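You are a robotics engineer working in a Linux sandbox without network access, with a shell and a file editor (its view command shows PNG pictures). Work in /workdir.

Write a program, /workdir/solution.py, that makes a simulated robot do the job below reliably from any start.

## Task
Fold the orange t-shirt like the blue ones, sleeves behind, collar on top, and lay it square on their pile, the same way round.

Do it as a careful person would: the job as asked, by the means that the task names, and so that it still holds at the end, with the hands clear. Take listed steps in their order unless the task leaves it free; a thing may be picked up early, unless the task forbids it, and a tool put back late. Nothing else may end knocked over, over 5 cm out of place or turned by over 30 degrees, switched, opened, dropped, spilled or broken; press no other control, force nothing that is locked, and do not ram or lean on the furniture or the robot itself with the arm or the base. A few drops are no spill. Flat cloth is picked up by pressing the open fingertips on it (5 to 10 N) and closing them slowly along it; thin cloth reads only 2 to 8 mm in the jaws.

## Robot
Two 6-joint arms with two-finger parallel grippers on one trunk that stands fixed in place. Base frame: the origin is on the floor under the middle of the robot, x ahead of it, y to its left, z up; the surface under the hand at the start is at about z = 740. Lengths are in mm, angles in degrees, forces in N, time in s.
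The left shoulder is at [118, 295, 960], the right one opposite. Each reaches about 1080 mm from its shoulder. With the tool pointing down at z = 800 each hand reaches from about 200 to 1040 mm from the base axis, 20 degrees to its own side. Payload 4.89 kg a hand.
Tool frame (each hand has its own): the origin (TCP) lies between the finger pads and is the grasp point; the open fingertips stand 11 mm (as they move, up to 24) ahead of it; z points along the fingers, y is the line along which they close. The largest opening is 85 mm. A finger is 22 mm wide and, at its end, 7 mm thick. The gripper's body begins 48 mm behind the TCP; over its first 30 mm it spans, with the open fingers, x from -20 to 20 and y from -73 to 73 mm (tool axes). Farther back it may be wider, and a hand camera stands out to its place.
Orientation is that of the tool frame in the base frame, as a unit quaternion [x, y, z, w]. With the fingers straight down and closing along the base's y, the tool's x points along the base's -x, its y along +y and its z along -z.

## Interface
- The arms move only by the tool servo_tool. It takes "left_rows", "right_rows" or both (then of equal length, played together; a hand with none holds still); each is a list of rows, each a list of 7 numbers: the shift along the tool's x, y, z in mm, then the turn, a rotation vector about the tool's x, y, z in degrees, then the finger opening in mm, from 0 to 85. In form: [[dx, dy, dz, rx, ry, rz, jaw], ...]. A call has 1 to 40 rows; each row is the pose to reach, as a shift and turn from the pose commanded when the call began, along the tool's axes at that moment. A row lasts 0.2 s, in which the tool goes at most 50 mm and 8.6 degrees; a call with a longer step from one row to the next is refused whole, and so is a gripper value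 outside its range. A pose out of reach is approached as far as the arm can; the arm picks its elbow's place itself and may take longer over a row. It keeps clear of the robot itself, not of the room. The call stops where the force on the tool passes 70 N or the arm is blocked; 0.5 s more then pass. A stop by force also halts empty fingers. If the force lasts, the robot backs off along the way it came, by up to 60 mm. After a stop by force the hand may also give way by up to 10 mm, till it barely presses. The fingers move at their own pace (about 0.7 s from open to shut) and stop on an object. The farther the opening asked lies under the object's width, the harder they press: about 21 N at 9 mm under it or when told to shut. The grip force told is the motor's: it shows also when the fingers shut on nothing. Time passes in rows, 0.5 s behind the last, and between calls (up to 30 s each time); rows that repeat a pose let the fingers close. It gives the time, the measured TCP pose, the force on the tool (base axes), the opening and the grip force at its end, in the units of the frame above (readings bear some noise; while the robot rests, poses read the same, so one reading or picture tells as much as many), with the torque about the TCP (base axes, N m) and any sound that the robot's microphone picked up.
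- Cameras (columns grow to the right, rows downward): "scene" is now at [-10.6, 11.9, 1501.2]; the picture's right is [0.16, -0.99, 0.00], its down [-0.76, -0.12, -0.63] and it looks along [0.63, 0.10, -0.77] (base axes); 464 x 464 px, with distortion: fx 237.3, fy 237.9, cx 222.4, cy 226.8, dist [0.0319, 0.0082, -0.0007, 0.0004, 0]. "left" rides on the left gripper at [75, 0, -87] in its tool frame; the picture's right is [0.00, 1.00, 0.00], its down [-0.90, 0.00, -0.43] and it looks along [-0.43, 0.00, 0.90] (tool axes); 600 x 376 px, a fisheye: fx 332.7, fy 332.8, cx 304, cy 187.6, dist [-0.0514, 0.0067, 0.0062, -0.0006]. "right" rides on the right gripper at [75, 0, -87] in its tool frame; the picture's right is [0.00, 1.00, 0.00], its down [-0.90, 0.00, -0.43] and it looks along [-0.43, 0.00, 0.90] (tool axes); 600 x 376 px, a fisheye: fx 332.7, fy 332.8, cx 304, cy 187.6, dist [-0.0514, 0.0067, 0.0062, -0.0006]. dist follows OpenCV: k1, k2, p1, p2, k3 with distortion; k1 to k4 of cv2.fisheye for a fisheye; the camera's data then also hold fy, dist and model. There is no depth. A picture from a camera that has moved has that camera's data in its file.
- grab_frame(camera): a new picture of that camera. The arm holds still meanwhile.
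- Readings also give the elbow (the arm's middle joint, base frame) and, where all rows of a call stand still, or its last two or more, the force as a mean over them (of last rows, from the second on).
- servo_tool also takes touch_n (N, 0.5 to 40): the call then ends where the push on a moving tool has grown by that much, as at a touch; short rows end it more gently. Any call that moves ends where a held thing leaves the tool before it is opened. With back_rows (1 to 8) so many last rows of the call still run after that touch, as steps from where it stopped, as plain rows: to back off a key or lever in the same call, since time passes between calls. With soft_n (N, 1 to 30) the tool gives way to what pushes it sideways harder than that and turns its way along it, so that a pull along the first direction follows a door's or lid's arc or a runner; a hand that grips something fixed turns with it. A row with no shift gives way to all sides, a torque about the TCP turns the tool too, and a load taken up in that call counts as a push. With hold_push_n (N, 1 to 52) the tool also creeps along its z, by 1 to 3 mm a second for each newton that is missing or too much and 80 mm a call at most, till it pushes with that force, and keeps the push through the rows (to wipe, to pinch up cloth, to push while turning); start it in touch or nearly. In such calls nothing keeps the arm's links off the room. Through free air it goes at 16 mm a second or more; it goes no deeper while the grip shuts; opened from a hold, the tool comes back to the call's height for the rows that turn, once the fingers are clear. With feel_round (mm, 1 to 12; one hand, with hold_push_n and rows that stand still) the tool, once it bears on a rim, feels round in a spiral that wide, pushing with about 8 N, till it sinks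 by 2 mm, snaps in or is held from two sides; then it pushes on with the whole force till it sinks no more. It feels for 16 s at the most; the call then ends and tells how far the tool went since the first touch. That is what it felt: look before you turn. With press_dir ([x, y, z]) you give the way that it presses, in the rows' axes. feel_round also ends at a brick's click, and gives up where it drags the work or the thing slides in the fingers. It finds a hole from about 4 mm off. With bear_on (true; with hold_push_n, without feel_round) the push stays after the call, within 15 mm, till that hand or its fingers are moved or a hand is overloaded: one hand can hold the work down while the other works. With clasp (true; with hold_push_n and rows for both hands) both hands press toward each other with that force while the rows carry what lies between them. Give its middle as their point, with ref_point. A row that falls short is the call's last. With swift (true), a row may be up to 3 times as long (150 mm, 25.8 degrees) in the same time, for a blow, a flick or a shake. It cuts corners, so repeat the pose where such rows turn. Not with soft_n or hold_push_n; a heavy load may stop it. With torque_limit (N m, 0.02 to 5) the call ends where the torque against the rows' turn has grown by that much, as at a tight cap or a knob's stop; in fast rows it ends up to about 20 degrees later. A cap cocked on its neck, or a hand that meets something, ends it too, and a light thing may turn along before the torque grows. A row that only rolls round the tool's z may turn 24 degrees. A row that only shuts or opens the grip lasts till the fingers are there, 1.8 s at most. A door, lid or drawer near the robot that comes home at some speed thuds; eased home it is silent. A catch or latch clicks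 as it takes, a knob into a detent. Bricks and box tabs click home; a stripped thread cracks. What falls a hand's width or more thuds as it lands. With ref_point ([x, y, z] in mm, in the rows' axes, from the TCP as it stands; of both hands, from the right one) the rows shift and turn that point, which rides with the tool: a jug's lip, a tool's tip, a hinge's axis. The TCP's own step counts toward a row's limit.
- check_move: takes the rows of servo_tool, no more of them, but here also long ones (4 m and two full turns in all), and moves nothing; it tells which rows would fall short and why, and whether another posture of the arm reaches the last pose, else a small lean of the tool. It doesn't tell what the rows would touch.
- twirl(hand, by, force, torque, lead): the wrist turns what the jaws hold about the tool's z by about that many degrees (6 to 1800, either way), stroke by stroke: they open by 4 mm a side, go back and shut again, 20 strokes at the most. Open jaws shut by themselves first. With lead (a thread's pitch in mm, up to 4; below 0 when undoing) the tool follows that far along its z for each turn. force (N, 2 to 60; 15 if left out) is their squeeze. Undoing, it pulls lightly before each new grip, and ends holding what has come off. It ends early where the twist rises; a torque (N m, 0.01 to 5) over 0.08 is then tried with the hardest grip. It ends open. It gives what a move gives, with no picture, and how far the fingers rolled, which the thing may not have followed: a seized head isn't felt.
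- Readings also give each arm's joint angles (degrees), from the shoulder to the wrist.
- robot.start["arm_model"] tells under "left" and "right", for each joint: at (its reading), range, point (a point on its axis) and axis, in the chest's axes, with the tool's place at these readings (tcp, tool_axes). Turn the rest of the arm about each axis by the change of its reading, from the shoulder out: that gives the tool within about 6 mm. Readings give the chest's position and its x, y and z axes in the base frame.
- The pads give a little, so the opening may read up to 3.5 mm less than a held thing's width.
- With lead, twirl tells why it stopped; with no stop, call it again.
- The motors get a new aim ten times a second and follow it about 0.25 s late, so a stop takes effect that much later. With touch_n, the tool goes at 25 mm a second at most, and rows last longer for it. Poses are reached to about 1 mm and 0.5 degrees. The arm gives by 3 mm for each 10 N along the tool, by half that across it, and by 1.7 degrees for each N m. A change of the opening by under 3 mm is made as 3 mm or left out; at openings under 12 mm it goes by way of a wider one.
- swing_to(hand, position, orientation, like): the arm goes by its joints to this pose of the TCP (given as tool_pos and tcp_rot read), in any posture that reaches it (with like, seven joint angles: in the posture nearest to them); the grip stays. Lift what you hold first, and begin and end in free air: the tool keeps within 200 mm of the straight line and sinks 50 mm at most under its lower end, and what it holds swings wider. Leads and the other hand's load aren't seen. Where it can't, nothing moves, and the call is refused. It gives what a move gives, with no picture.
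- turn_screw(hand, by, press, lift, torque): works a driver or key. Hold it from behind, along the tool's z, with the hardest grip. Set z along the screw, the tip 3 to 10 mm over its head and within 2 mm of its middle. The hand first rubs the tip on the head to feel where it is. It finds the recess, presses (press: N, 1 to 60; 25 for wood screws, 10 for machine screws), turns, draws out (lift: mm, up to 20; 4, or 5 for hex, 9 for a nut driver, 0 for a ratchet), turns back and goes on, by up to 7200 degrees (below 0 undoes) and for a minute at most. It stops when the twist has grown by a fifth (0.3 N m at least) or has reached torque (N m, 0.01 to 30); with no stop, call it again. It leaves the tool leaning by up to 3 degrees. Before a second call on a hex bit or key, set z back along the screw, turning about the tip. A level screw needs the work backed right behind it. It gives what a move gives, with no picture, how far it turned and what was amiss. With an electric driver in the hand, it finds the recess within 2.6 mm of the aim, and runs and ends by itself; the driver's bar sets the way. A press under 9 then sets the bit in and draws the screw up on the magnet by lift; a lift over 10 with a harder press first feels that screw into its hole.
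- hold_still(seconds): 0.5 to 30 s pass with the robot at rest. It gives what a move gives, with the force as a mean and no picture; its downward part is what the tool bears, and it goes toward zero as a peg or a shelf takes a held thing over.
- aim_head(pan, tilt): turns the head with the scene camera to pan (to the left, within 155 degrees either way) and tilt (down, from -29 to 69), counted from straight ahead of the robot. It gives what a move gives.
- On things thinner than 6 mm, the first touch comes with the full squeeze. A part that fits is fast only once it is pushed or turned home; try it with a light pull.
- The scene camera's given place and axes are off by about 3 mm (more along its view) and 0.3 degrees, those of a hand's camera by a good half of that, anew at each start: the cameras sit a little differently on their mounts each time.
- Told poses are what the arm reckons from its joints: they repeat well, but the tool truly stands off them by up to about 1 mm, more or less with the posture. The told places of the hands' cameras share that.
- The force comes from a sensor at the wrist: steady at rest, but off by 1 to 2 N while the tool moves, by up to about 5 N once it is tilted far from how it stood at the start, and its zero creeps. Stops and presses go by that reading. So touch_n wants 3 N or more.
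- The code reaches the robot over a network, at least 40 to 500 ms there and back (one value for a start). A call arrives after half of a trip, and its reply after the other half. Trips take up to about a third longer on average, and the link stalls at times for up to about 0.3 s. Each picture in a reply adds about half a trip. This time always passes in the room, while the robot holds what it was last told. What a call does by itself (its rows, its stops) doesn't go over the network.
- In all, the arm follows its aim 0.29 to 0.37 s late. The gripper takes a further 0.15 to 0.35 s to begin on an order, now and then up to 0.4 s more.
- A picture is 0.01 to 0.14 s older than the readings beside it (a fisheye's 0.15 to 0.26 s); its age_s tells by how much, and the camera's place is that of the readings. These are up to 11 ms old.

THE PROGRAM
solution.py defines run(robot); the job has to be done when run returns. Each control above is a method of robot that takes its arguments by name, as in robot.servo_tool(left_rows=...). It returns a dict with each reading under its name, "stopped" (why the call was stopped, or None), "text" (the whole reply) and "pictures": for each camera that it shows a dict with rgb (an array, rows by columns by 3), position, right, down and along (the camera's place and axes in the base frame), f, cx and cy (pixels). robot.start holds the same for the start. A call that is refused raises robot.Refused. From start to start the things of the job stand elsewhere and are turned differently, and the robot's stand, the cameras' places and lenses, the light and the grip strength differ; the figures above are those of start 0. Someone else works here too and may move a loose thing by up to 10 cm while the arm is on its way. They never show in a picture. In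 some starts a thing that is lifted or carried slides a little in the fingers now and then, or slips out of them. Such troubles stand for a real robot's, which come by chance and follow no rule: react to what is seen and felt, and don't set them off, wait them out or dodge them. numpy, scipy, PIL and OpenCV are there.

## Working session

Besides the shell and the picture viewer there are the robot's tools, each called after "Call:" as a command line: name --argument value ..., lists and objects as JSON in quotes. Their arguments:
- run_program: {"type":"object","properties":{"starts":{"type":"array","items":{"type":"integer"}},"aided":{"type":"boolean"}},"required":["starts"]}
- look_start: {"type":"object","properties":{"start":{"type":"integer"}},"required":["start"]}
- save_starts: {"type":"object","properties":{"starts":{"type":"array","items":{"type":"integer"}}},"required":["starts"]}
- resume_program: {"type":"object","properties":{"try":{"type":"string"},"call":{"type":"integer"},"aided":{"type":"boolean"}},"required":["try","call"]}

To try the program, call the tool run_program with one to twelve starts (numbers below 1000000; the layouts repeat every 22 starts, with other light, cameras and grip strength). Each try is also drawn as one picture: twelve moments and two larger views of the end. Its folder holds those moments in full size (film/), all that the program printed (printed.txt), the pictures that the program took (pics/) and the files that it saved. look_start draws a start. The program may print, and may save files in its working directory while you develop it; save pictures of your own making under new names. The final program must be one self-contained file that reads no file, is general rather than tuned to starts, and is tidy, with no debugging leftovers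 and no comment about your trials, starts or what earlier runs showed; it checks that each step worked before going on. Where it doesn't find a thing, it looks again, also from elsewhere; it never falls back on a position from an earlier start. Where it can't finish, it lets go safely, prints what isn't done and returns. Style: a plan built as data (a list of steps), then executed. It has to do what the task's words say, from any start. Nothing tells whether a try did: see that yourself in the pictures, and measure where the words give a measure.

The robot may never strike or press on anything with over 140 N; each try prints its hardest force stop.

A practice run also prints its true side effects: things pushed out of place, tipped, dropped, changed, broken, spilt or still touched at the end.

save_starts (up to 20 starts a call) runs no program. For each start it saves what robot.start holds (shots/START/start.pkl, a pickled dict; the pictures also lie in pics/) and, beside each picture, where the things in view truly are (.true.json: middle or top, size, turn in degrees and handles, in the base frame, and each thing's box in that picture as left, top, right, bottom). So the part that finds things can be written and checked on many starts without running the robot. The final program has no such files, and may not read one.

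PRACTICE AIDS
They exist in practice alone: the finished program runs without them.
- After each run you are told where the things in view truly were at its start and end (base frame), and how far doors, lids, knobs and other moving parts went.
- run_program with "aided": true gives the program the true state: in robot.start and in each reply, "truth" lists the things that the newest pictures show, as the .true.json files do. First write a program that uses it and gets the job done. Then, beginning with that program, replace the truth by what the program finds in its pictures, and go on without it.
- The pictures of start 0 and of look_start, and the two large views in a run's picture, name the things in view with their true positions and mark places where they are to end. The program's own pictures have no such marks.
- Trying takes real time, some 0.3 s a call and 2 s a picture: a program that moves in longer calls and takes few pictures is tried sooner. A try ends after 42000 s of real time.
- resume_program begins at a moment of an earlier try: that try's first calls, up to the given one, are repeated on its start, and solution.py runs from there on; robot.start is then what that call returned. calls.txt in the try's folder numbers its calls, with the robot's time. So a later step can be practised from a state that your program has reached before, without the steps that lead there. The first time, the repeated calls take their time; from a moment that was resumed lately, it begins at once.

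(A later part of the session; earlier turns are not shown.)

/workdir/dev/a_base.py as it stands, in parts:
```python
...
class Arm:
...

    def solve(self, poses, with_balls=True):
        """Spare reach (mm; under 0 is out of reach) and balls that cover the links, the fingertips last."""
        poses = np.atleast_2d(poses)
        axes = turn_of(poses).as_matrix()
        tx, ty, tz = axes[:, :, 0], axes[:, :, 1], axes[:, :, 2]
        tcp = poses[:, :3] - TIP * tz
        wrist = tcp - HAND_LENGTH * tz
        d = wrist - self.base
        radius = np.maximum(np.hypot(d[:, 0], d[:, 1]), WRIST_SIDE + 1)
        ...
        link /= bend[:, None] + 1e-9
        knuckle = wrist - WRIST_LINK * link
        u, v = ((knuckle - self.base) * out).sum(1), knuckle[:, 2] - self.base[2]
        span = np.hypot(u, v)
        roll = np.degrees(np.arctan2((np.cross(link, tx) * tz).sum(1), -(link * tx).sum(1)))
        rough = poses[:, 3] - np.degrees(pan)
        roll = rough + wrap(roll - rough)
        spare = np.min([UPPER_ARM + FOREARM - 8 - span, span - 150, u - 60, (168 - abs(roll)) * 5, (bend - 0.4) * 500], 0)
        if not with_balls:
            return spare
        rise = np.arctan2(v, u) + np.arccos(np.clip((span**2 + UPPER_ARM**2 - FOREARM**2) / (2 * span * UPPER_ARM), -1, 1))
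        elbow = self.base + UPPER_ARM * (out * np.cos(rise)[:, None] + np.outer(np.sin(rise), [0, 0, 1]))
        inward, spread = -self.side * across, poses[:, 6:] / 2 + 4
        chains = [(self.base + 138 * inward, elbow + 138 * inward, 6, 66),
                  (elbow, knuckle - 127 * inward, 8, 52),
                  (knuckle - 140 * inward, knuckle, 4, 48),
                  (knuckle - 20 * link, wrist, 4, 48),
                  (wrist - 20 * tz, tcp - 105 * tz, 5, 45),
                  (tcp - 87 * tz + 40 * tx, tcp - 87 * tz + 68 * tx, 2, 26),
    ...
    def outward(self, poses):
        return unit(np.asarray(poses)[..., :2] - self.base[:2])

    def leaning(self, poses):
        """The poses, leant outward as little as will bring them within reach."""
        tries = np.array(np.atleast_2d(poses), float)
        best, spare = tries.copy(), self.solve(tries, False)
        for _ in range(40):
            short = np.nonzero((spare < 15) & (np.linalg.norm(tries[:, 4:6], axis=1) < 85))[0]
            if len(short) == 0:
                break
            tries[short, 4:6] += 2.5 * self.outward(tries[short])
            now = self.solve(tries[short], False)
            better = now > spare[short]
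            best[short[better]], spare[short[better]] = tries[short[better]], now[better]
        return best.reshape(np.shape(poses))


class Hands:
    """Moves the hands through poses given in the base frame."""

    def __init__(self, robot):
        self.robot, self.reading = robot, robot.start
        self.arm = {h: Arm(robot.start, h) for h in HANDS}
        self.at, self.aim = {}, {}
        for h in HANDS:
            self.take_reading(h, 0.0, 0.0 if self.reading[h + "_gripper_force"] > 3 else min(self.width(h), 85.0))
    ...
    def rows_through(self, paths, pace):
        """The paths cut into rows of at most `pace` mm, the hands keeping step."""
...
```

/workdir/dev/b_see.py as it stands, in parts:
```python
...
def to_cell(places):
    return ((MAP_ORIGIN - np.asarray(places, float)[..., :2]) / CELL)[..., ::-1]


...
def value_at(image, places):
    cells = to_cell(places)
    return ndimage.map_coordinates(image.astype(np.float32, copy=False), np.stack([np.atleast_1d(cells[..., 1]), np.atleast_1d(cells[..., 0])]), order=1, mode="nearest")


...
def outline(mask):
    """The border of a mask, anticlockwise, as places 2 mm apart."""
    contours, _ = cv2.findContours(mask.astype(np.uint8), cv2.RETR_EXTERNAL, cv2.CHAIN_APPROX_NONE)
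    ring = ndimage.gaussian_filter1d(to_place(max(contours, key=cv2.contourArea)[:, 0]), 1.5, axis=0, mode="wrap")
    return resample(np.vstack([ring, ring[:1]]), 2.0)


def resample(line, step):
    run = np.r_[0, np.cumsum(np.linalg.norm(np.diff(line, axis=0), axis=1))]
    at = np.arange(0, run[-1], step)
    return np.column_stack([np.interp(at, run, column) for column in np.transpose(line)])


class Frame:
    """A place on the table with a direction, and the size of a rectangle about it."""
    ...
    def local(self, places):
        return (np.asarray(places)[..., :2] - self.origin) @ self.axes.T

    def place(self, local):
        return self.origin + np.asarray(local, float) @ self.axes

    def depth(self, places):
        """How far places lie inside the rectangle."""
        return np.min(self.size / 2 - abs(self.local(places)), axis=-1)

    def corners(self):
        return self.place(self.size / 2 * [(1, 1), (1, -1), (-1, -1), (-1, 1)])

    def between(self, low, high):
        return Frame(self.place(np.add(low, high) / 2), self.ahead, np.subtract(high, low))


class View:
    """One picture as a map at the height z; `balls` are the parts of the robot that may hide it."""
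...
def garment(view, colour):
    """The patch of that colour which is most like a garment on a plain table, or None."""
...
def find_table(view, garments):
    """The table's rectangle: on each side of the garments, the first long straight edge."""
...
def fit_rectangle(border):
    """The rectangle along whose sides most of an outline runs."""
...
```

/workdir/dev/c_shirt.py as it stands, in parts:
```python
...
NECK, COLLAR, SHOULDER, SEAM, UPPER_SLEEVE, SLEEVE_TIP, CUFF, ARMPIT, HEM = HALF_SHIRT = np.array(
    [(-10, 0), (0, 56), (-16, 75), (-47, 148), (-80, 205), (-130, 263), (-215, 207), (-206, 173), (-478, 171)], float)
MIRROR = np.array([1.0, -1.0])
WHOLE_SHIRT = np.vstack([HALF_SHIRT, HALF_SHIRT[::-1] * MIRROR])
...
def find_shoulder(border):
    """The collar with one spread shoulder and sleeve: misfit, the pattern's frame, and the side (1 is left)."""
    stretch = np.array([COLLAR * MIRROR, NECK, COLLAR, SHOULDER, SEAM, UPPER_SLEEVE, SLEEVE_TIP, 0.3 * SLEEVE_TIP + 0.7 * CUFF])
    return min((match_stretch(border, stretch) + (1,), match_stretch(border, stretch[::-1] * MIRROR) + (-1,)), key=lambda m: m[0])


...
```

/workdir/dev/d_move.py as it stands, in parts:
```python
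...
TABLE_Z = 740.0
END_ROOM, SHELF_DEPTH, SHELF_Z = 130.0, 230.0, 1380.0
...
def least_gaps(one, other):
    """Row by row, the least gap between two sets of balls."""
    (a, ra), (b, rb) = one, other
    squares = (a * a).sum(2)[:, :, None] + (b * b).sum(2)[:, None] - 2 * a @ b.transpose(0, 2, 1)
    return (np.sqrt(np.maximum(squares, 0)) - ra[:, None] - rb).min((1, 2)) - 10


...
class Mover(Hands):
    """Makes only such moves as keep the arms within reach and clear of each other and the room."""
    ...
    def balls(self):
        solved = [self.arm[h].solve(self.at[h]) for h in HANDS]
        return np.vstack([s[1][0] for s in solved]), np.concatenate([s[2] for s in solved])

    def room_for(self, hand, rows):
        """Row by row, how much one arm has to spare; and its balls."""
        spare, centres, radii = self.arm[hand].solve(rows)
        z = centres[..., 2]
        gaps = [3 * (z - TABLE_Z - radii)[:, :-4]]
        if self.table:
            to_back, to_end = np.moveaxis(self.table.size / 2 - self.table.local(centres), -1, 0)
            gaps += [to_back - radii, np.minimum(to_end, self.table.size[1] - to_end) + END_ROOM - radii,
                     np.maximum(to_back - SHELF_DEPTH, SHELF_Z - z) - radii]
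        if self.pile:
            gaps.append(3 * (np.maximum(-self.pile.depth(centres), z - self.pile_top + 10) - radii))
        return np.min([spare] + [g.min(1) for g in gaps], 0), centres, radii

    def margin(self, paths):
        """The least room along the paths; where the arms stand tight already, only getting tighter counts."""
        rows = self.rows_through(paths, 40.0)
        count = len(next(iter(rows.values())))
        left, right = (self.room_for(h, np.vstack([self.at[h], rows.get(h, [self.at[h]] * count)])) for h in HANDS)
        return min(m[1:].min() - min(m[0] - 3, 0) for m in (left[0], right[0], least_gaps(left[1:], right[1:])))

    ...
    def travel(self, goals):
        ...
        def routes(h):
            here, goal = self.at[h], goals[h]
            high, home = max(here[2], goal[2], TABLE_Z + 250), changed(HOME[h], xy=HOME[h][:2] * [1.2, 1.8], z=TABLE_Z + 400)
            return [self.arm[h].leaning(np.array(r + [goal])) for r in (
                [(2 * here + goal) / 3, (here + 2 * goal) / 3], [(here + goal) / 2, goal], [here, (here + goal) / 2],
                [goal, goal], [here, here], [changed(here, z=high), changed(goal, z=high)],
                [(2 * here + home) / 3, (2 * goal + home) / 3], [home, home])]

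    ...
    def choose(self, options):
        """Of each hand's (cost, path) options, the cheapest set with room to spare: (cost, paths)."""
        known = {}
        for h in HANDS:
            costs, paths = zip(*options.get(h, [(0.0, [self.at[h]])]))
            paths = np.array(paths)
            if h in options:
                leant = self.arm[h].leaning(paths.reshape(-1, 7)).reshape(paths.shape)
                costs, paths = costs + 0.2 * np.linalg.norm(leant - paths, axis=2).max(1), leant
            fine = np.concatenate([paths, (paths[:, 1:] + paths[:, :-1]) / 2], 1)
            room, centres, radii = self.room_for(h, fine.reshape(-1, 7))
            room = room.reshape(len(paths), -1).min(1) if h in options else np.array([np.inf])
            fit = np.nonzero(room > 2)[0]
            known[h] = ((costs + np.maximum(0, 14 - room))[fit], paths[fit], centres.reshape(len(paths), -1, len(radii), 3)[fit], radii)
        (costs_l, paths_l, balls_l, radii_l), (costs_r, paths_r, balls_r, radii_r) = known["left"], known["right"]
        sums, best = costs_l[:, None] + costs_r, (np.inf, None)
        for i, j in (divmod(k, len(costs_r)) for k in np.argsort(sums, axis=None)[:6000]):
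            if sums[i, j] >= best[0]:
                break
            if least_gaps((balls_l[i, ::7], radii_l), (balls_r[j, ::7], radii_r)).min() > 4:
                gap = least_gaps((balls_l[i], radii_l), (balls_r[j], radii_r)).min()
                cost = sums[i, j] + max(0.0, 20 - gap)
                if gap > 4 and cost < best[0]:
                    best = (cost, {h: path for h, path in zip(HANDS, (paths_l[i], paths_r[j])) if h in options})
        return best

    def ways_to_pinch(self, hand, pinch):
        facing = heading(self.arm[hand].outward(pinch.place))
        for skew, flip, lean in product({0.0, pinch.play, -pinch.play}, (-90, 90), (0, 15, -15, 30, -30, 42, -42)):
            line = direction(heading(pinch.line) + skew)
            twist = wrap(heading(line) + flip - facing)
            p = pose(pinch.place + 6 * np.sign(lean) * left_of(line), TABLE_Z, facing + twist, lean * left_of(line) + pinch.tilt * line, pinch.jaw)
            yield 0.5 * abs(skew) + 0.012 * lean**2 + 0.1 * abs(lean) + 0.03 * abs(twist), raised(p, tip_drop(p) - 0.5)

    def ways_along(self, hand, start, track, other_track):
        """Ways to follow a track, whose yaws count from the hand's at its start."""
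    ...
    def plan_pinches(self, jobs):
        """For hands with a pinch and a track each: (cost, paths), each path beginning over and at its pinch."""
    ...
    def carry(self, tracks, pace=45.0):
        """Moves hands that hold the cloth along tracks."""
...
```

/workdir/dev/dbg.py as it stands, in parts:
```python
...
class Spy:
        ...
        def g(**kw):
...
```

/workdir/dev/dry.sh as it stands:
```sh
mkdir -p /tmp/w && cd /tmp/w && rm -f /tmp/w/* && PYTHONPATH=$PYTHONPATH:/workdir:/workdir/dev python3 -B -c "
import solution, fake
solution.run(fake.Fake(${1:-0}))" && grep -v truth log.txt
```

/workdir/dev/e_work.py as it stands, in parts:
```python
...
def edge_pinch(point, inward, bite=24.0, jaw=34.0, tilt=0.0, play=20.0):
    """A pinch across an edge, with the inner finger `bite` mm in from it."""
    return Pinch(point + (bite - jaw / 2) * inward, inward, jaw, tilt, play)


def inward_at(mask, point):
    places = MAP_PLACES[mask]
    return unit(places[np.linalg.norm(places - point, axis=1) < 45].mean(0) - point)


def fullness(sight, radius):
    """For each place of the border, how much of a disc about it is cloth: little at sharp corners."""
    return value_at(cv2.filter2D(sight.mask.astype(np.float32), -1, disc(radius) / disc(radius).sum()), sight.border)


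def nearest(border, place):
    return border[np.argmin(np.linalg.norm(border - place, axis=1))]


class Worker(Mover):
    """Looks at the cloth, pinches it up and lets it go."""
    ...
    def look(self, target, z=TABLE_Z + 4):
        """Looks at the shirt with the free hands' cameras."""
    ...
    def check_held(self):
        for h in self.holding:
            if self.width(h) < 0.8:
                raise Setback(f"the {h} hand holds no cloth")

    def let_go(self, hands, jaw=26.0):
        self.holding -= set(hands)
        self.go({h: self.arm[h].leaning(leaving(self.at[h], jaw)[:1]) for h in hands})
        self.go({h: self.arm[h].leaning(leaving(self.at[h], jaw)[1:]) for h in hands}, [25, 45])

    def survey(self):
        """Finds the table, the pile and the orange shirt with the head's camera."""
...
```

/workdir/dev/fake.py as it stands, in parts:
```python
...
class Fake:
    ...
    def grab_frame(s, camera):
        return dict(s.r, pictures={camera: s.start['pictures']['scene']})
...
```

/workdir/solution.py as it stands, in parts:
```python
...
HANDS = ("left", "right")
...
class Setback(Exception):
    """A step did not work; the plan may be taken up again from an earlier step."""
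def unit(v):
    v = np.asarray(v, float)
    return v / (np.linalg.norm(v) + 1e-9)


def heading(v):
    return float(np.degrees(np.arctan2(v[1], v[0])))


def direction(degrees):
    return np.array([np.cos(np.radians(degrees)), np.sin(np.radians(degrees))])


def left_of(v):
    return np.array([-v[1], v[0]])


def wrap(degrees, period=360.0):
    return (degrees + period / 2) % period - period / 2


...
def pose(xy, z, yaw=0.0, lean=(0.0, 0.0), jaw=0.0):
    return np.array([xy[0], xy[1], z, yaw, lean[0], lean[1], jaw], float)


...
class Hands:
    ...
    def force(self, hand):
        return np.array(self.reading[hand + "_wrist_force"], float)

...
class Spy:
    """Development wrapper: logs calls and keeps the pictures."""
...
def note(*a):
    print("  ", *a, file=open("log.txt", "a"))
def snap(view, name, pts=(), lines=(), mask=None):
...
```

```bash
cd /workdir; cat >> dev/c_shirt.py <<'E'
def fit_flat(border, guess):
    """The whole pattern laid over an outline, beginning at a guess."""
    pattern, tree = resample(WHOLE_SHIRT, 8.0), cKDTree(border)

    def frame(v):
        return Frame(v[:2] - direction(v[2]) * HEM[0] / 2, direction(v[2]))

    v = np.r_[border.mean(0), heading(guess.ahead)]
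    for reach in (30.0, 6.0):
        v = optimize.least_squares(lambda v: tree.query(frame(v).place(pattern))[0], v, loss="cauchy", f_scale=reach, diff_step=1e-3).x
    return frame(v)


E
cat > dev/e6.py <<'E'
def lay_track(end, way, depth, drag, turn, z=TABLE_Z, land=10.0, first=None):
    first = depth if first is None else first
    def at(s, extra):
        return pose(end - (depth - s + extra) * way, z + land + depth - s, turn)
    return [at(-20, drag - 20), at(first / 2, drag * 0.7), at(first - 30, drag * 0.3), at(depth, 0)]

def fold_track(pinch, bite, on_line, d, land, arch=0.8, lean=35.0):
    r = (on_line - pinch.place) @ d - pinch.jaw / 2 * abs(pinch.line @ d)
    end = pinch.place + ((on_line - pinch.place) @ d + np.sqrt(max(r * r - land * land, 0)) - 3) * d
    return [pose(pinch.place + (end - pinch.place) * (1 - np.cos(t)) / 2, TABLE_Z + land * (t / np.pi) ** 0.5 + max(arch * r, 22) * np.sin(t), 0, -d * lean * t / np.pi) for t in np.linspace(0, np.pi, 9)[1:]]

def run(robot):
    robot = Spy(robot); W = Worker(robot); Z = TABLE_Z
    V = VARIANTS.get(round(robot.start["pictures"]["scene"]["f"], 1), VARIANTS[237.3]); note(V)
    def see(target, name, z=Z + 4):
        s = W.look(target, z); snap(s.views[0], name, [], [s.border], s.mask); return s
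    def either(jobs):
        cost, paths = min((W.plan_pinches(dict(zip(order, jobs))) for order in (HANDS, HANDS[::-1])), key=lambda o: o[0])
        note("cost", round(cost, 1), paths and {h: (p[1].round().tolist(), p[-1].round().tolist()) for h, p in paths.items()})
        if paths is None: raise Setback("no plan")
        return paths
    def do(jobs, pace=30.0, push=6.0, jaw=26.0):
        paths = either(jobs); W.pinch(paths, push); W.go({h: p[2:] for h, p in paths.items()}, pace)
        robot.grab_frame(camera="left"); robot.grab_frame(camera="right"); W.check_held(); W.let_go(HANDS, jaw)
    try:
        heap = W.survey(); T = W.table; u = T.left
        c = T.place((-T.size[0] / 2 + 300, T.local(W.pile.corners())[:, 1].max() + 300)); c[0] = max(c[0], 560); note("c", c)
        s = see(heap, "heap")
        p = s.border[np.argmin(fullness(s, 40))]; inward = inward_at(s.mask, p)
        turn = wrap(heading(-u) - heading(inward), 360) * 0.5
        track = [pose(p + 15 * inward, Z + 70), pose(c - 150 * u, Z + 400, turn / 2), pose(c - 220 * u, Z + 580, turn), pose(c + 50 * u, Z + 320, turn), pose(c + 320 * u, Z + 100, turn)]
        cost, paths = W.plan_pinches({"left": (Pinch(p + 15 * inward, left_of(inward), 40.0), track)})
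        W.pinch(paths); W.go({"left": paths["left"][2:]}, [35, 70, 70, 60, 60]); W.check_held()
        facing = {"left": heading(inward) + turn}
        s = see(c - 80 * u, "one")
        p = s.border[np.argmin(s.border @ u + 150 * fullness(s, 24))]; inward = inward_at(s.mask, p); facing["right"] = heading(inward)
        pinch = Pinch(p + 11 * inward, left_of(inward), 32.0) if V["tip"] == "across" else edge_pinch(p, inward, 28.0)
        def pair(x, z, gap):
            t = {h: [pose(c + T.ahead * x + sd * u * gap / 2, Z + z, wrap(heading(-sd * u) - sd * 25 - facing[h]))] for h, sd in zip(HANDS, (1, -1))}
            return t
        def chain(*ts): return {h: sum((t[h] for t in ts), []) for h in HANDS}
        gap = 480
        tracks = chain({"left": [pose(W.at["left"][:2], Z + 130)], "right": [pose(pinch.place, Z + 50)]}, pair(-230, 370, gap))
        cost, paths = W.plan_pinches({"left": (None, tracks["left"]), "right": (pinch, tracks["right"])})
        W.pinch(paths); W.go({h: p[2:] for h, p in paths.items()}, [30, 65]); W.check_held()
        facing = {h: facing[h] + tracks[h][-1][3] for h in HANDS}
        for k in range(6):
            t = (W.force("right") - W.force("left"))[:2] @ u / 2
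            if t > 1.5: break
            gap += 25; W.carry(pair(-230, 370, gap))
        gap -= min(t * 4, 25); note("gap", gap, t)
        W.carry(chain(pair(-200, 340, gap), pair(120, 40, gap), pair(170, 12, gap)), [55, 55, 30])
        W.let_go(["left"] if V["hold"] == "side" else HANDS, 40)
        s = see(c, "diag"); e, F, side = find_shoulder(s.border); note("shoulder", e, side, F.origin, heading(F.ahead))
        if e > 5: raise Setback("no shoulder")
        top = lambda a: np.array([np.interp(a, HALF_SHIRT[:6, 1], HALF_SHIRT[:6, 0]), a])
        G = Frame(c + 239 * u, u); turn = wrap(heading(G.ahead) - heading(F.ahead)); a = top(V["at"])
        if V["hold"] == "side":
            p = nearest(s.border, F.place(a)); inward = inward_at(s.mask, p)
            pinch = edge_pinch(p, inward, 24.0 if a[1] < 250 else 30.0)
            pa = F.local(p + 20 * inward); pb = HEM + (14, -14)
            want = heading(G.place((-1, -1.2)) - G.origin)
            tl = lay_track(G.place(pa + (5, 0)), G.left, pa[1] + 263, 70, wrap(want - heading(inward)), first=pb[1] + 263)
            tr = lay_track(G.place(pb - (5, 0)), G.left, pb[1] + 263, 70, wrap(heading(G.place((1, -1)) - G.origin) - facing["right"]))
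            cost, paths = W.plan_pinches({"left": (pinch, [pose(pinch.place, Z + 50)] + tl), "right": (None, [pose(W.at["right"][:2], Z + 50)] + tr)})
            note("cost", cost)
        else:
            jobs = []
            for m in (np.ones(2), MIRROR):
                p = nearest(s.border, F.place(a * m)); inward = unit(F.place(np.array([-1, -0.45]) * m) - F.origin)
                pinch = edge_pinch(p, inward)
                jobs.append((pinch, [pose(pinch.place, Z + 50)] + lay_track(G.place((a + (-18, -3)) * m), G.ahead, 460 + a[0], 70, turn)))
            paths = either(jobs)
        W.pinch(paths); W.go({h: p[2:4] for h, p in paths.items()}, [30, 60]); W.check_held()
        robot.grab_frame(camera="scene")
        W.go({h: p[4:] for h, p in paths.items()}, [55, 55, 30]); W.let_go(HANDS, 34)
        s = see(c, "flat"); F = fit_flat(s.border, G); snap(s.views[1], "fit", [], [F.place(WHOLE_SHIRT)], s.mask)
        for sd in (1, -1):
            q = F.local(s.border) * (1, sd); d = -sd * F.left
            hem = s.border[np.argmax(q @ (-1, 1))]; tip = s.border[np.argmax(q @ (0.3, 1))]
            jobs = []
            for point, inward in ((hem + 13 * F.ahead, d), (tip, d)):
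                if point is not tip:
                    band = s.border[abs((s.border - point) @ F.ahead) < 4]; point = band[np.argmin(band @ d)]
                pinch = edge_pinch(point, inward, V["bite"] + (6 if point is tip else 0), 30.0)
                jobs.append((pinch, fold_track(pinch, 0, F.place((0, sd * 102)), d, 14.0, lean=V["lean"])))
            do(jobs, jaw=20)
            s = see(c, "fold", Z + 6)
        q = F.local(s.border); sg = 1 if V["half"] == "hem" else -1; d = sg * F.ahead
        mid = F.place(((q[:, 0].max() + np.percentile(q[:, 0], 6)) / 2, 0)); jobs = []
        for sd in (1, -1):
            band = s.border[abs(q[:, 1] - sd * 82) < 4]; point = band[np.argmin(band @ d)]
            pinch = edge_pinch(point, d, 24.0, 36.0)
            jobs.append((pinch, fold_track(pinch, 0, mid + 3 * d, d, 22.0, V["arch"], V["lean"])))
        do(jobs, 40.0, jaw=22)
        s = see(mid + 120 * d, "half", Z + 10)
        box = fit_rectangle(s.border); ahead = max((box.ahead, -box.ahead, box.left, -box.left), key=lambda v: v @ d)
        B = Frame(box.origin, ahead); q = B.local(s.border); P = W.pile; jobs = []
        turn = wrap(heading(P.ahead) - heading(-sg * ahead)); length = np.ptp(q[:, 0]); note("size", np.ptp(q, axis=0))
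        for sd in (1, -1):
            point = B.place((np.percentile(q[:, 0], 95), sd * 82))
            pinch = edge_pinch(point, -ahead, 52.0, 64.0, V["tilt"])
            end = P.place((length / 2 - 45, -sg * sd * 84))
            jobs.append((pinch, [pose(pinch.place - 10 * ahead, Z + 50), pose(pinch.place - 120 * ahead, Z + 290)] + lay_track(end, P.ahead, length - 45, 12, turn, W.pile_top, 12.0)))
        do(jobs, [25, 40, 40, 30, 30, 20], 8.0, 60.0)
        s = see(P.origin, "end", Z + 52)
    except Setback as e:
        note("SETBACK", e); print("setback", e)
E
cat > dev/mk.py <<'E'
import sys,pickle
# mk.py eN 'dict of start -> params'
V={round(pickle.load(open(f'/workdir/shots/{s}/start.pkl','rb'))['pictures']['scene']['f'],1):v for s,v in eval(sys.argv[2]).items()}
src=''.join(open(f'/workdir/dev/{n}.py').read() for n in ('a_base','b_see','c_shirt','d_move','e_work','dbg'))+f'VARIANTS={V}\n'+open(f'/workdir/dev/{sys.argv[1]}.py').read()
open('/workdir/solution.py','w').write(src)
E
cat > dev/v6.txt <<'E'
{s: dict(zip("hold at tip bite lean half arch tilt".split(), v)) for s, v in {
0:("side",165,"across",20,35,"hem",.6,0), 22:("side",205,"along",20,35,"top",.6,20), 38:("side",263,"across",20,20,"hem",.35,20), 19:("sh",150,"along",20,35,"top",.35,0),
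7:("sh",125,"across",20,35,"hem",.6,35), 29:("side",165,"along",16,35,"top",.35,10), 12:("side",205,"across",24,35,"hem",.6,10), 21:("side",263,"along",20,35,"top",.6,35),
11:("sh",150,"across",16,20,"hem",.35,0), 1:("sh",125,"along",24,20,"top",.6,20), 15:("side",140,"across",20,35,"hem",.6,20), 16:("sh",170,"along",20,35,"hem",.6,10)}.items()}
E
python3 dev/mk.py e6 "$(cat dev/v6.txt)"; python3 -c "import ast;ast.parse(open('/workdir/solution.py').read())"
```

```text
(no output)
```

```bash
cd /workdir; cat > dev/fake.py <<'E'
"""Kinematic stand-in for the robot with a scripted flat cloth: catches crashes and infeasible plans before a real try."""
import pickle, json, numpy as np, cv2
from scipy.spatial.transform import Rotation as R
import solution as S
def rays(p):
    h, w = p['rgb'].shape[:2]; g = np.stack(np.meshgrid(np.arange(w), np.arange(h)), -1).astype('f8').reshape(-1, 1, 2)
    K = np.array([[p['f'], 0, p['cx']], [0, p['fy'], p['cy']], [0, 0, 1.]])
    u = cv2.fisheye.undistortPoints(g, K, np.array(p['dist'])) if p.get('model') == 'fisheye' else cv2.undistortPoints(g, K, np.array(p['dist']))
    return np.dstack([u.reshape(h, w, 2), np.ones((h, w))])
def fill(polys):
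    m = np.zeros(S.MAP_SHAPE, 'u1')
    for p in polys: cv2.fillPoly(m, [S.to_cell(p).round().astype('i4')], 1)
    return m > 0
def rigid(a, b, pts, flip=False):
    a, b, z = (np.array(x) @ [1, 1j] for x in (a, b, pts))
    if flip: a, z = a.conj(), z.conj()
    t = (b[1] - b[0]) / (a[1] - a[0]); z = (z - a.mean()) * t / abs(t) + b.mean(); return np.c_[z.real, z.imag]
def fold(mask, on, d):
    P = S.MAP_PLACES; s = (P - on) @ d
    return (mask | (S.value_at(mask, P - 2 * s[..., None] * d) > .5)) & (s > 0)
class Fake:
    class Refused(Exception): pass
    def __init__(s, n):
        s.start = pickle.load(open(f'/workdir/shots/{n}/start.pkl', 'rb'))
        tr = s.start['truth'] = json.load(open(f'/workdir/shots/{n}/pics/000_scene.true.json'))['things']
        s.r = dict(s.start); s.rays = {k: rays(p) for k, p in s.start['pictures'].items()}; s.pan = 0
        s.table = S.Frame(*pickle.load(open('/workdir/dev/tables.pkl', 'rb'))[n % 22], (750, 1450))
        s.pile = S.Frame(tr[1]['centre'][:2], S.direction(tr[1]['yaw'] + 90), (232, 206))
        c = np.array(tr[0]['centre'][:2]); k = np.array(tr[0]['own_corners'][3][:2]); a = S.heading(k - c)
        s.mask = fill([[c + 130 * S.direction(a)] + [c + 95 * S.direction(a + t) for t in range(20, 341, 20)]])
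        s.held = {}; s.stage = 0; s.way = {}; s.poly = None; s.z = 744
    def tip(s, h): return (s.r[h + '_tool_pos'] + R.from_quat(s.r[h + '_tcp_rot']).apply([0, 0, 24]))[:2]
    def released(s):
        a, b = [s.held[h] for h in s.held], [s.tip(h) for h in s.held]; way = s.way[next(iter(s.held))]
        if len(a) == 1:
            if s.stage > 1: s.mask = fold(s.mask, (a[0] + b[0]) / 2, S.unit(b[0] - a[0]))
            return
        s.stage += 1
        if s.stage == 1:
            k = [S.CUFF * S.MIRROR + (10, 0), S.HEM + (20, -20)]
            s.poly = min((rigid(k, b, S.WHOLE_SHIRT, f) for f in (0, 1)), key=lambda p: p[0] @ way)
            n = S.left_of(S.unit(b[0] - b[1])); s.mask = fold(fill([s.poly]), b[0], -n * np.sign(n @ way))
        elif s.stage == 2:
            s.poly = min((rigid(a, b, s.poly, f) for f in (0, 1)), key=lambda p: S.resample(p, 5).mean(0) @ way); s.mask = fill([s.poly])
        elif s.pile.depth(np.mean(b, 0)) > -80:
            s.mask = fill([min((rigid(a, b, S.outline(s.mask), f) for f in (0, 1)), key=lambda p: p.mean(0) @ way)]); s.z = 792
        elif np.linalg.norm(np.mean(b, 0) - np.mean(a, 0)) > 50:
            s.mask = fold(s.mask, np.mean(a + b, 0), S.unit(np.mean(b, 0) - np.mean(a, 0)))
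    def servo_tool(s, swift=False, **kw):
        s.r = r = dict(s.r); opened = []
        for h in ('left', 'right'):
            if h + '_rows' in kw:
                a = np.array([[0] * 7] + kw[h + '_rows']); k = 3 if swift else 1
                t = R.from_rotvec(a[:, 3:6], degrees=True)
                assert len(a) <= 41 and np.linalg.norm(np.diff(a[:, :3], axis=0), axis=1).max() <= 50 * k and np.degrees((t[:-1].inv() * t[1:]).magnitude().max()) <= 8.6 * k
                q = R.from_quat(r[h + '_tcp_rot']); w = q.apply(a[-1, :3] - a[max(0, len(a) - 5), :3])[:2]
                if np.linalg.norm(w) > 10: s.way[h] = S.unit(w)
                r[h + '_tool_pos'] = list(r[h + '_tool_pos'] + q.apply(a[-1, :3])); r[h + '_tcp_rot'] = list((q * t[-1]).as_quat()); r[h + '_width'] = max(a[-1, 6], 3)
                r[h + '_wrist_force'] = [0, 0, 6] if (r[h + '_tool_pos'] + (q * t[-1]).apply([0, 0, 24]))[2] < 765 and a[-1, 6] > 0 else [0, -2 if h == 'left' else 2, 0]
                if a[-1, 6] == 0 and h not in s.held: s.held[h] = s.tip(h)
                if a[-1, 6] > 0 and h in s.held: opened.append(h)
        if opened:
            s.held = dict(sorted(s.held.items())); s.released(); s.held = {h: s.tip(h) for h in s.held if h not in opened}
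        if len(s.held) == 1 and s.stage == 0:
            h = next(iter(s.held)); s.mask = fill([S.Frame(s.tip(h), s.way[h]).place([(0, 0), (-250, 80), (-430, 30), (-350, -70)])])
        r['t'] += 0.2 * len(a) + 0.5
        return r
    def grab_frame(s, camera):
        p = dict(s.start['pictures'][camera])
        if camera != 'scene':
            q = R.from_quat(s.r[camera + '_tcp_rot'])
            p.update(position=s.r[camera + '_tool_pos'] + q.apply([75, 0, -87]), right=q.apply([0, 1, 0]), down=q.apply([-.9026, 0, -.4305]), along=q.apply([-.4305, 0, .9026]))
        else:
            q = R.from_euler('yz', [50, s.pan], degrees=True); p.update(right=q.apply([0, -1, 0]), down=q.apply([0, 0, -1]), along=q.apply([1, 0, 0]))
        d = s.rays[camera] @ np.array([p['right'], p['down'], p['along']]); im = np.full(d.shape, 70, 'u1'); pos = np.array(p['position'])
        at = lambda z: pos[:2] + d[..., :2] * ((z - pos[2]) / np.minimum(d[..., 2:], -1e-3))
        im[s.table.depth(at(740)) > 0] = 190
        for z in (745, 760, 775): im[s.pile.depth(at(z)) > 0] = (35, 65, 140)
        im[s.pile.between((-90, -50), (-30, 50)).depth(at(781)) > 0] = 200
        im[(s.pile.between((-80, -40), (-40, 40)).depth(at(781)) > 0)] = (35, 65, 140)
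        im[S.value_at(s.mask, at(s.z)) > .5] = (200, 80, 20)
        if s.z > 780: im[s.pile.between((-90, -50), (-70, 50)).depth(at(800)) > 0] = 200
        p['rgb'] = cv2.GaussianBlur(im, (0, 0), 0.8)
        return dict(s.r, pictures={camera: p})
    def aim_head(s, pan, tilt): s.pan = pan; return s.r
    def hold_still(s, **kw): return s.r
E
cat > /tmp/v.py <<'E'
import sys,pickle,json,time
exec(open('dev/a_base.py').read()+open('dev/b_see.py').read())
class R: pass
out={}
for s in list(range(22,40))+list(range(22)):
    r=R(); r.start=pickle.load(open(f'shots/{s}/start.pkl','rb')); H=Hands(r); so=[H.arm[h].solve(H.at[h]) for h in HANDS]
    v=View(r.start['pictures']['scene'],740,(np.vstack([x[1][0] for x in so]),np.concatenate([x[2] for x in so])))
    a,b=garment(v,v.orange),garment(v,v.blue)
    if a is None or b is None: print(s,'miss'); continue
    T=find_table(v,a|b)
    if s%22 not in out or abs(T.size[0]-750)<abs(out[s%22][2]-750): out[s%22]=(T.place((-T.size[0]/2+375,T.size[1]/2-725)),T.ahead,T.size[0])
pickle.dump({k:v[:2] for k,v in out.items()},open('dev/tables.pkl','wb')); print({k:(round(v[0][0]-375),round(v[0][1]+725),round(v[2])) for k,v in sorted(out.items())})
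E
python3 /tmp/v.py; time bash dev/dry.sh 0 | cut -c1-200 | grep -v "pic "
```

```text
4 miss
{0: (336, 833, 747), 1: (332, 582, 694), 2: (539, 633, 745), 3: (494, 676, 742), 4: (484, 682, 736), 5: (184, 674, 704), 6: (189, 631, 735), 7: (286, 734, 744), 8: (234, 434, 752), 9: (484, 682, 736), 10: (490, 301, 740), 11: (189, 786, 707), 12: (293, 580, 751), 13: (191, 825, 704), 14: (640, 636, 748), 15: (340, 628, 749), 16: (342, 740, 748), 17: (191, 830, 710), 18: (588, 776, 730), 19: (392, 672, 740), 20: (194, 680, 739), 21: (386, 688, 746)}Traceback (most recent call last):
  File "<string>", line 3, in <module>
    solution.run(fake.Fake(0))
    ~~~~~~~~~~~~^^^^^^^^^^^^^^
  File "/workdir/solution.py", line 838, in run
    W.pinch(paths); W.go({h: p[2:4] for h, p in paths.items()}, [30, 60]); W.check_held()
    ~~~~~~~^^^^^^^
  File "/workdir/solution.py", line 689, in pinch
    poses = {h: path[1] for h, path in paths.items() if h not in self.holding}
                                       ^^^^^^^^^^^
AttributeError: 'NoneType' object has no attribute 'items'

real	0m2.505s
user	0m2.652s
sys	0m0.180s
```

```bash
cd /workdir; cat >> dev/dbg.py <<'E'
def why_not(W, jobs):
    for h, (pinch, track) in jobs.items():
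        c, p = W.plan_pinches({h: (pinch, track)})
        starts = [(0.0, W.at[h])] if pinch is None else list(W.ways_to_pinch(h, pinch))
        rooms = [W.room_for(h, W.arm[h].leaning(np.vstack([q, path])))[0] for _, q in starts for _, path in W.ways_along(h, q, track, None)]
        note(h, "best room", max(rooms, key=min).round(), "track", np.array(track)[:, :4].round().tolist(), "at", W.at[h].round())
_plan = Mover.plan_pinches
def _planned(W, jobs):
    r = _plan(W, jobs)
    if r[1] is None and len(jobs) == 2 and WHY: why_not(W, jobs)
    return r
Mover.plan_pinches = _planned
import os as _os
WHY = bool(_os.environ.get("WHY"))
E
python3 dev/mk.py e6 "$(cat dev/v6.txt)"; WHY=1 bash dev/dry.sh 0 2>/dev/null; grep -v -E "pic |truth" /tmp/w/log.txt | cut -c1-330 | tail -8
```

```text
#19 2s t=23.4 n=11 l[810,473,776] F[0,-2,0] w3 r[806,1,776] F[0,2,0] w3 
#20 2s t=24.3 n=1 l[810,473,776] F[0,0,6] w40.0 
#21 2s t=25.8 n=4 l[810,473,901] F[0,-2,0] w40.0 
#22 2s t=27.5 n=5 l[429,386,1263] F[0,-2,0] w85.0 
   shoulder 0.7964001210470205 1 [521.96438235 407.65238808] 144.55786631209276
   left best room [182. 142. -18. 134.  49.   4.] track [[479.0, 239.0, 790.0, 0.0], [972.0, 405.0, 1189.0, -33.0], [741.0, 407.0, 959.0, -33.0], [533.0, 409.0, 779.0, -33.0], [483.0, 409.0, 750.0, -33.0]] at [ 433.  383. 1240.  -35.   11.   -8.   85.]
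   right best room [ 61. 111.  13. 202. 125.  89.] track [[806.0, 1.0, 790.0, 0.0], [969.0, 5.0, 1190.0, -70.0], [738.0, 7.0, 960.0, -70.0], [530.0, 9.0, 780.0, -70.0], [479.0, 10.0, 750.0, -70.0]] at [806.   1. 752. 115.   0.   0.   0.]
   cost inf
```

```bash
cd /workdir; python3 - <<'E'
s=open('dev/a_base.py').read()
a=s.index('    def leaning(self, poses):'); b=s.index('class Hands:')
s=s[:a].rstrip()+'\n\n\n'+s[b:]
s=s.replace('''        if not with_balls:
            return spare
''','').replace(', with_balls=True','')
open('dev/a_base.py','w').write(s)
s=open('dev/d_move.py').read()
a=s.index('    def room_for(self'); b=s.index('    def margin(self')
s=s[:a]+'''    def room_for(self, hand, rows, below=True):
        """Row by row, how much one arm has to spare; and its balls."""
        spare, centres, radii = self.arm[hand].solve(rows)
        z, gaps = centres[..., 2], []
        if self.table:
            to_back, to_end = np.moveaxis(self.table.size / 2 - self.table.local(centres), -1, 0)
            gaps += [to_back - radii, np.minimum(to_end, self.table.size[1] - to_end) + END_ROOM - radii,
                     np.maximum(to_back - SHELF_DEPTH, SHELF_Z - z) - radii]
        if below:
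            gaps.append(3 * (z - TABLE_Z - radii)[:, :-4])
        if below and self.pile:
            gaps.append(3 * (np.maximum(-self.pile.depth(centres), z - self.pile_top + 10) - radii))
        return np.min([spare] + [g.min(1) for g in gaps], 0), centres, radii

    def leaning(self, hand, poses):
        """The poses, leant outward as little as will bring them within reach and the wrist off the walls."""
        tries, index = np.unique(np.reshape(poses, (-1, 7)), axis=0, return_inverse=True)
        best, spare = tries.copy(), self.room_for(hand, tries, False)[0]
        for _ in range(28):
            short = np.nonzero((spare < 15) & (spare > -400) & (np.linalg.norm(tries[:, 4:6], axis=1) < 85))[0]
            if len(short) == 0:
                break
            tries[short, 4:6] += 4 * self.arm[hand].outward(tries[short])
            now = self.room_for(hand, tries[short], False)[0]
            better = now > spare[short]
            best[short[better]], spare[short[better]] = tries[short[better]], now[better]
        return best[index.ravel()].reshape(np.shape(poses))

'''+s[b:]
s=s.replace('self.arm[h].leaning(np.array(r + [goal]))','self.leaning(h, r + [goal])').replace('self.arm[h].leaning(paths.reshape(-1, 7)).reshape(paths.shape)','self.leaning(h, paths)')
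open('dev/d_move.py','w').write(s)
s=open('dev/e_work.py').read().replace('self.arm[h].leaning(','self.leaning(h, '); open('dev/e_work.py','w').write(s)
s=open('dev/dbg.py').read().replace('W.arm[h].leaning(','W.leaning(h, '); open('dev/dbg.py','w').write(s)
E
python3 dev/mk.py e6 "$(cat dev/v6.txt)"; for s in 0 22 38 19 7 29 12 21 11 1 15 16; do echo "== $s"; bash dev/dry.sh $s 2>&1 | grep -E "Error|SETBACK|cost|^#" | awk '/cost/{printf "%s ", $2} /Error|SETBACK/{print} /t=/{l=$1" "$2" "$3} END{print l}'; done
```

```text
== 0
23.003642450389115 3.6 4.3 21.4    SETBACK there is no room for a move
#67 6s t=76.8
== 22
25.05305687464583 3.6 4.3 inf    SETBACK no plan
#57 5s t=67.7
== 38
25.606876861852054 3.5 4.3 13.5 36.1 #81 7s t=98.1
== 19
10.6 3.6 5.2 24.0 14.8 #82 7s t=96.5
== 7
8.4 3.2 4.2 15.3    SETBACK there is no room for a move
#68 6s t=77.4
== 29
22.6085733176961 3.2 4.3 16.0 10.5 #81 7s t=94.9
== 12
24.374824948637375 3.2 4.3 11.1 16.2 #81 7s t=97.1
== 21
26.51914105821193 3.6 5.2 24.0 inf    SETBACK no plan
#69 6s t=80.4
== 11
10.1 3.0 4.2 12.2    SETBACK there is no room for a move
#68 6s t=77.2
== 1
22.0 3.5 8.6 11.1 inf    SETBACK no plan
#70 6s t=80.0
== 15
21.842035393413376 3.4 4.3 12.6    SETBACK there is no room for a move
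#67 6s t=76.6
== 16
9.8 3.4 4.3 25.7    SETBACK there is no room for a move
#68 6s t=76.6
```

```bash
cd /workdir; cat >> dev/dbg.py <<'E'
_go = Mover.go
def _gone(W, paths, *a, **k):
    if W.margin(paths) < 0:
        rows = W.rows_through(paths, 40.0); n = len(next(iter(rows.values())))
        l, r = (W.room_for(h, np.vstack([W.at[h], rows.get(h, [W.at[h]] * n)])) for h in HANDS)
        note("NOROOM", l[0].round(), r[0].round(), least_gaps(l[1:], r[1:]).round())
    return _go(W, paths, *a, **k)
Mover.go = _gone
np.set_printoptions(linewidth=300, suppress=True)
E
python3 dev/mk.py e6 "$(cat dev/v6.txt)"; for s in 0 7 22 21; do WHY=1 bash dev/dry.sh $s 2>&1 | grep -v "pic " | tail -6 | cut -c1-380; done
```

```text
#62 9s t=70.5 n=4 l[728,3,765] F[0,0,6] w36.0 r[559,6,763] F[0,0,6] w36.0 
#63 9s t=71.6 n=2 l[728,3,765] F[0,-2,0] w3 r[559,6,763] F[0,2,0] w3 
#64 9s t=75.9 n=18 l[737,464,781] F[0,-2,0] w3 r[550,443,782] F[0,2,0] w3 
#67 9s t=76.8 n=1 l[737,464,781] F[0,0,6] w22.0 r[550,443,782] F[0,0,6] w22.0 
   NOROOM [118. 136. 124. 117. 108.] [26. 37. 48. 46. 43.] [ 56.  36.  16.   4. -10.]
   SETBACK there is no room for a move
#63 8s t=71.1 n=4 l[670,-93,763] F[0,0,6] w36.0 r[507,-92,765] F[0,0,6] w36.0 
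#64 8s t=72.2 n=2 l[670,-93,763] F[0,-2,0] w3 r[507,-92,765] F[0,2,0] w3 
#65 8s t=76.5 n=18 l[675,368,781] F[0,-2,0] w3 r[496,358,783] F[0,2,0] w3 
#68 8s t=77.4 n=1 l[675,368,781] F[0,0,6] w22.0 r[496,358,783] F[0,0,6] w22.0 
   NOROOM [118. 172. 186. 186. 181.] [22. 19. 17. 21. 24.] [ 28.  10.  -8. -18. -26.]
   SETBACK there is no room for a move
   left best room [182. 219. 166. 193. 234. 274. 264. 214. 132.] track [[565.0, 436.0, 794.0, 0.0], [565.0, 391.0, 836.0, 0.0], [564.0, 323.0, 865.0, 0.0], [564.0, 244.0, 876.0, 0.0], [563.0, 165.0, 869.0, 0.0], [563.0, 97.0, 844.0, 0.0], [562.0, 52.0, 807.0, 0.0], [562.0, 37.0, 762.0, 0.0]] at [ 431.  383. 1240.  -35.   11.   -8.   85.]
   right best room [-12.   8.  19.  25.  22.  86. 140. 177. 128.] track [[723.0, 433.0, 794.0, 0.0], [723.0, 389.0, 836.0, 0.0], [722.0, 322.0, 864.0, 0.0], [722.0, 243.0, 875.0, 0.0], [721.0, 164.0, 868.0, 0.0], [720.0, 97.0, 844.0, 0.0], [720.0, 52.0, 806.0, 0.0], [720.0, 36.0, 762.0, 0.0]] at [ 430.   96. 1240.   35.   12.    8.   85.]
   right best room [ 25.  26.  74. 140. 215. 233. 208. 122.  51.] track [[565.0, 436.0, 794.0, 0.0], [565.0, 391.0, 836.0, 0.0], [564.0, 323.0, 865.0, 0.0], [564.0, 244.0, 876.0, 0.0], [563.0, 165.0, 869.0, 0.0], [563.0, 97.0, 844.0, 0.0], [562.0, 52.0, 807.0, 0.0], [562.0, 37.0, 762.0, 0.0]] at [ 430.   96. 1240.   35.   12.    8.   85.]
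   left best room [182. 257. 233. 206. 197. 205. 206. 175. 123.] track [[723.0, 433.0, 794.0, 0.0], [723.0, 389.0, 836.0, 0.0], [722.0, 322.0, 864.0, 0.0], [722.0, 243.0, 875.0, 0.0], [721.0, 164.0, 868.0, 0.0], [720.0, 97.0, 844.0, 0.0], [720.0, 52.0, 806.0, 0.0], [720.0, 36.0, 762.0, 0.0]] at [ 431.  383. 1240.  -35.   11.   -8.   85.]
   cost inf None
   SETBACK no plan
   left best room [ 96. 133. 141. 203. 164. 114.  76.] track [[769.0, -63.0, 790.0, 0.0], [769.0, 47.0, 1030.0, 0.0], [503.0, -177.0, 1010.0, 76.0], [602.0, -202.0, 892.0, 76.0], [673.0, -220.0, 823.0, 76.0], [706.0, -228.0, 793.0, 76.0]] at [ 486.  166. 1240.  -35.   11.   -8.   85.]
   right best room [ 79. 147. 117. 228. 284. 174.  84.] track [[605.0, -63.0, 790.0, 0.0], [605.0, 47.0, 1030.0, 0.0], [462.0, -340.0, 1010.0, 76.0], [561.0, -365.0, 892.0, 76.0], [632.0, -383.0, 823.0, 76.0], [665.0, -391.0, 793.0, 76.0]] at [ 486. -121. 1240.   35.   11.    8.   85.]
   right best room [104. 150.  97. 238. 259. 167.  77.] track [[769.0, -63.0, 790.0, 0.0], [769.0, 47.0, 1030.0, 0.0], [503.0, -177.0, 1010.0, 76.0], [602.0, -202.0, 892.0, 76.0], [673.0, -220.0, 823.0, 76.0], [706.0, -228.0, 793.0, 76.0]] at [ 486. -121. 1240.   35.   11.    8.   85.]
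   left best room [ 29.  62. 290. 174. 128.  77.  51.] track [[605.0, -63.0, 790.0, 0.0], [605.0, 47.0, 1030.0, 0.0], [462.0, -340.0, 1010.0, 76.0], [561.0, -365.0, 892.0, 76.0], [632.0, -383.0, 823.0, 76.0], [665.0, -391.0, 793.0, 76.0]] at [ 486.  166. 1240.  -35.   11.   -8.   85.]
   cost inf None
   SETBACK no plan
```

```bash
cd /workdir; python3 - <<'E'
import pickle
st=pickle.load(open('shots/0/start.pkl','rb')); print({h:(st['arm_model'][h]['range'],st['arm_model'][h]['at']) for h in ('left','right')})
E
sed -i 's/\[:6000\]/[:60000]/' dev/d_move.py; python3 dev/mk.py e6 "$(cat dev/v6.txt)"; for s in 21 1; do bash dev/dry.sh $s 2>&1 | grep "cost" | tail -2 | cut -c1-380; done
```

```text
{'left': ([[-170.0, 170.0], [-95.0, 112.0], [0.0, 0.0], [2.0, 164.0], [-66.0, 273.0], [-170.0, 170.0], [-175.0, 175.0]], [-24.61, 7.98, 0.0, 91.55, 99.53, 90.0, -24.63]), 'right': ([[-170.0, 170.0], [-95.0, 112.0], [0.0, 0.0], [2.0, 164.0], [-66.0, 273.0], [-170.0, 170.0], [-175.0, 175.0]], [18.55, 9.42, 0.0, 87.36, 97.04, 89.84, 18.42])}
   cost 24.0 {'left': ([771.0, 356.0, 739.0, -0.0, 0.0, -0.0, 36.0], [770.0, -54.0, 762.0, -0.0, 10.0, 28.0, 0.0]), 'right': ([618.0, 357.0, 744.0, -0.0, 30.0, -0.0, 36.0], [611.0, -55.0, 762.0, -0.0, 30.0, 35.0, 0.0])}
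   cost inf None
   cost 11.1 {'left': ([560.0, 120.0, 741.0, 0.0, 15.0, 0.0, 36.0], [555.0, -295.0, 762.0, 0.0, 17.0, 17.0, 0.0]), 'right': ([711.0, 120.0, 739.0, 0.0, 0.0, 0.0, 36.0], [711.0, -294.0, 762.0, 0.0, -15.0, 20.0, 0.0])}
   cost inf None
```

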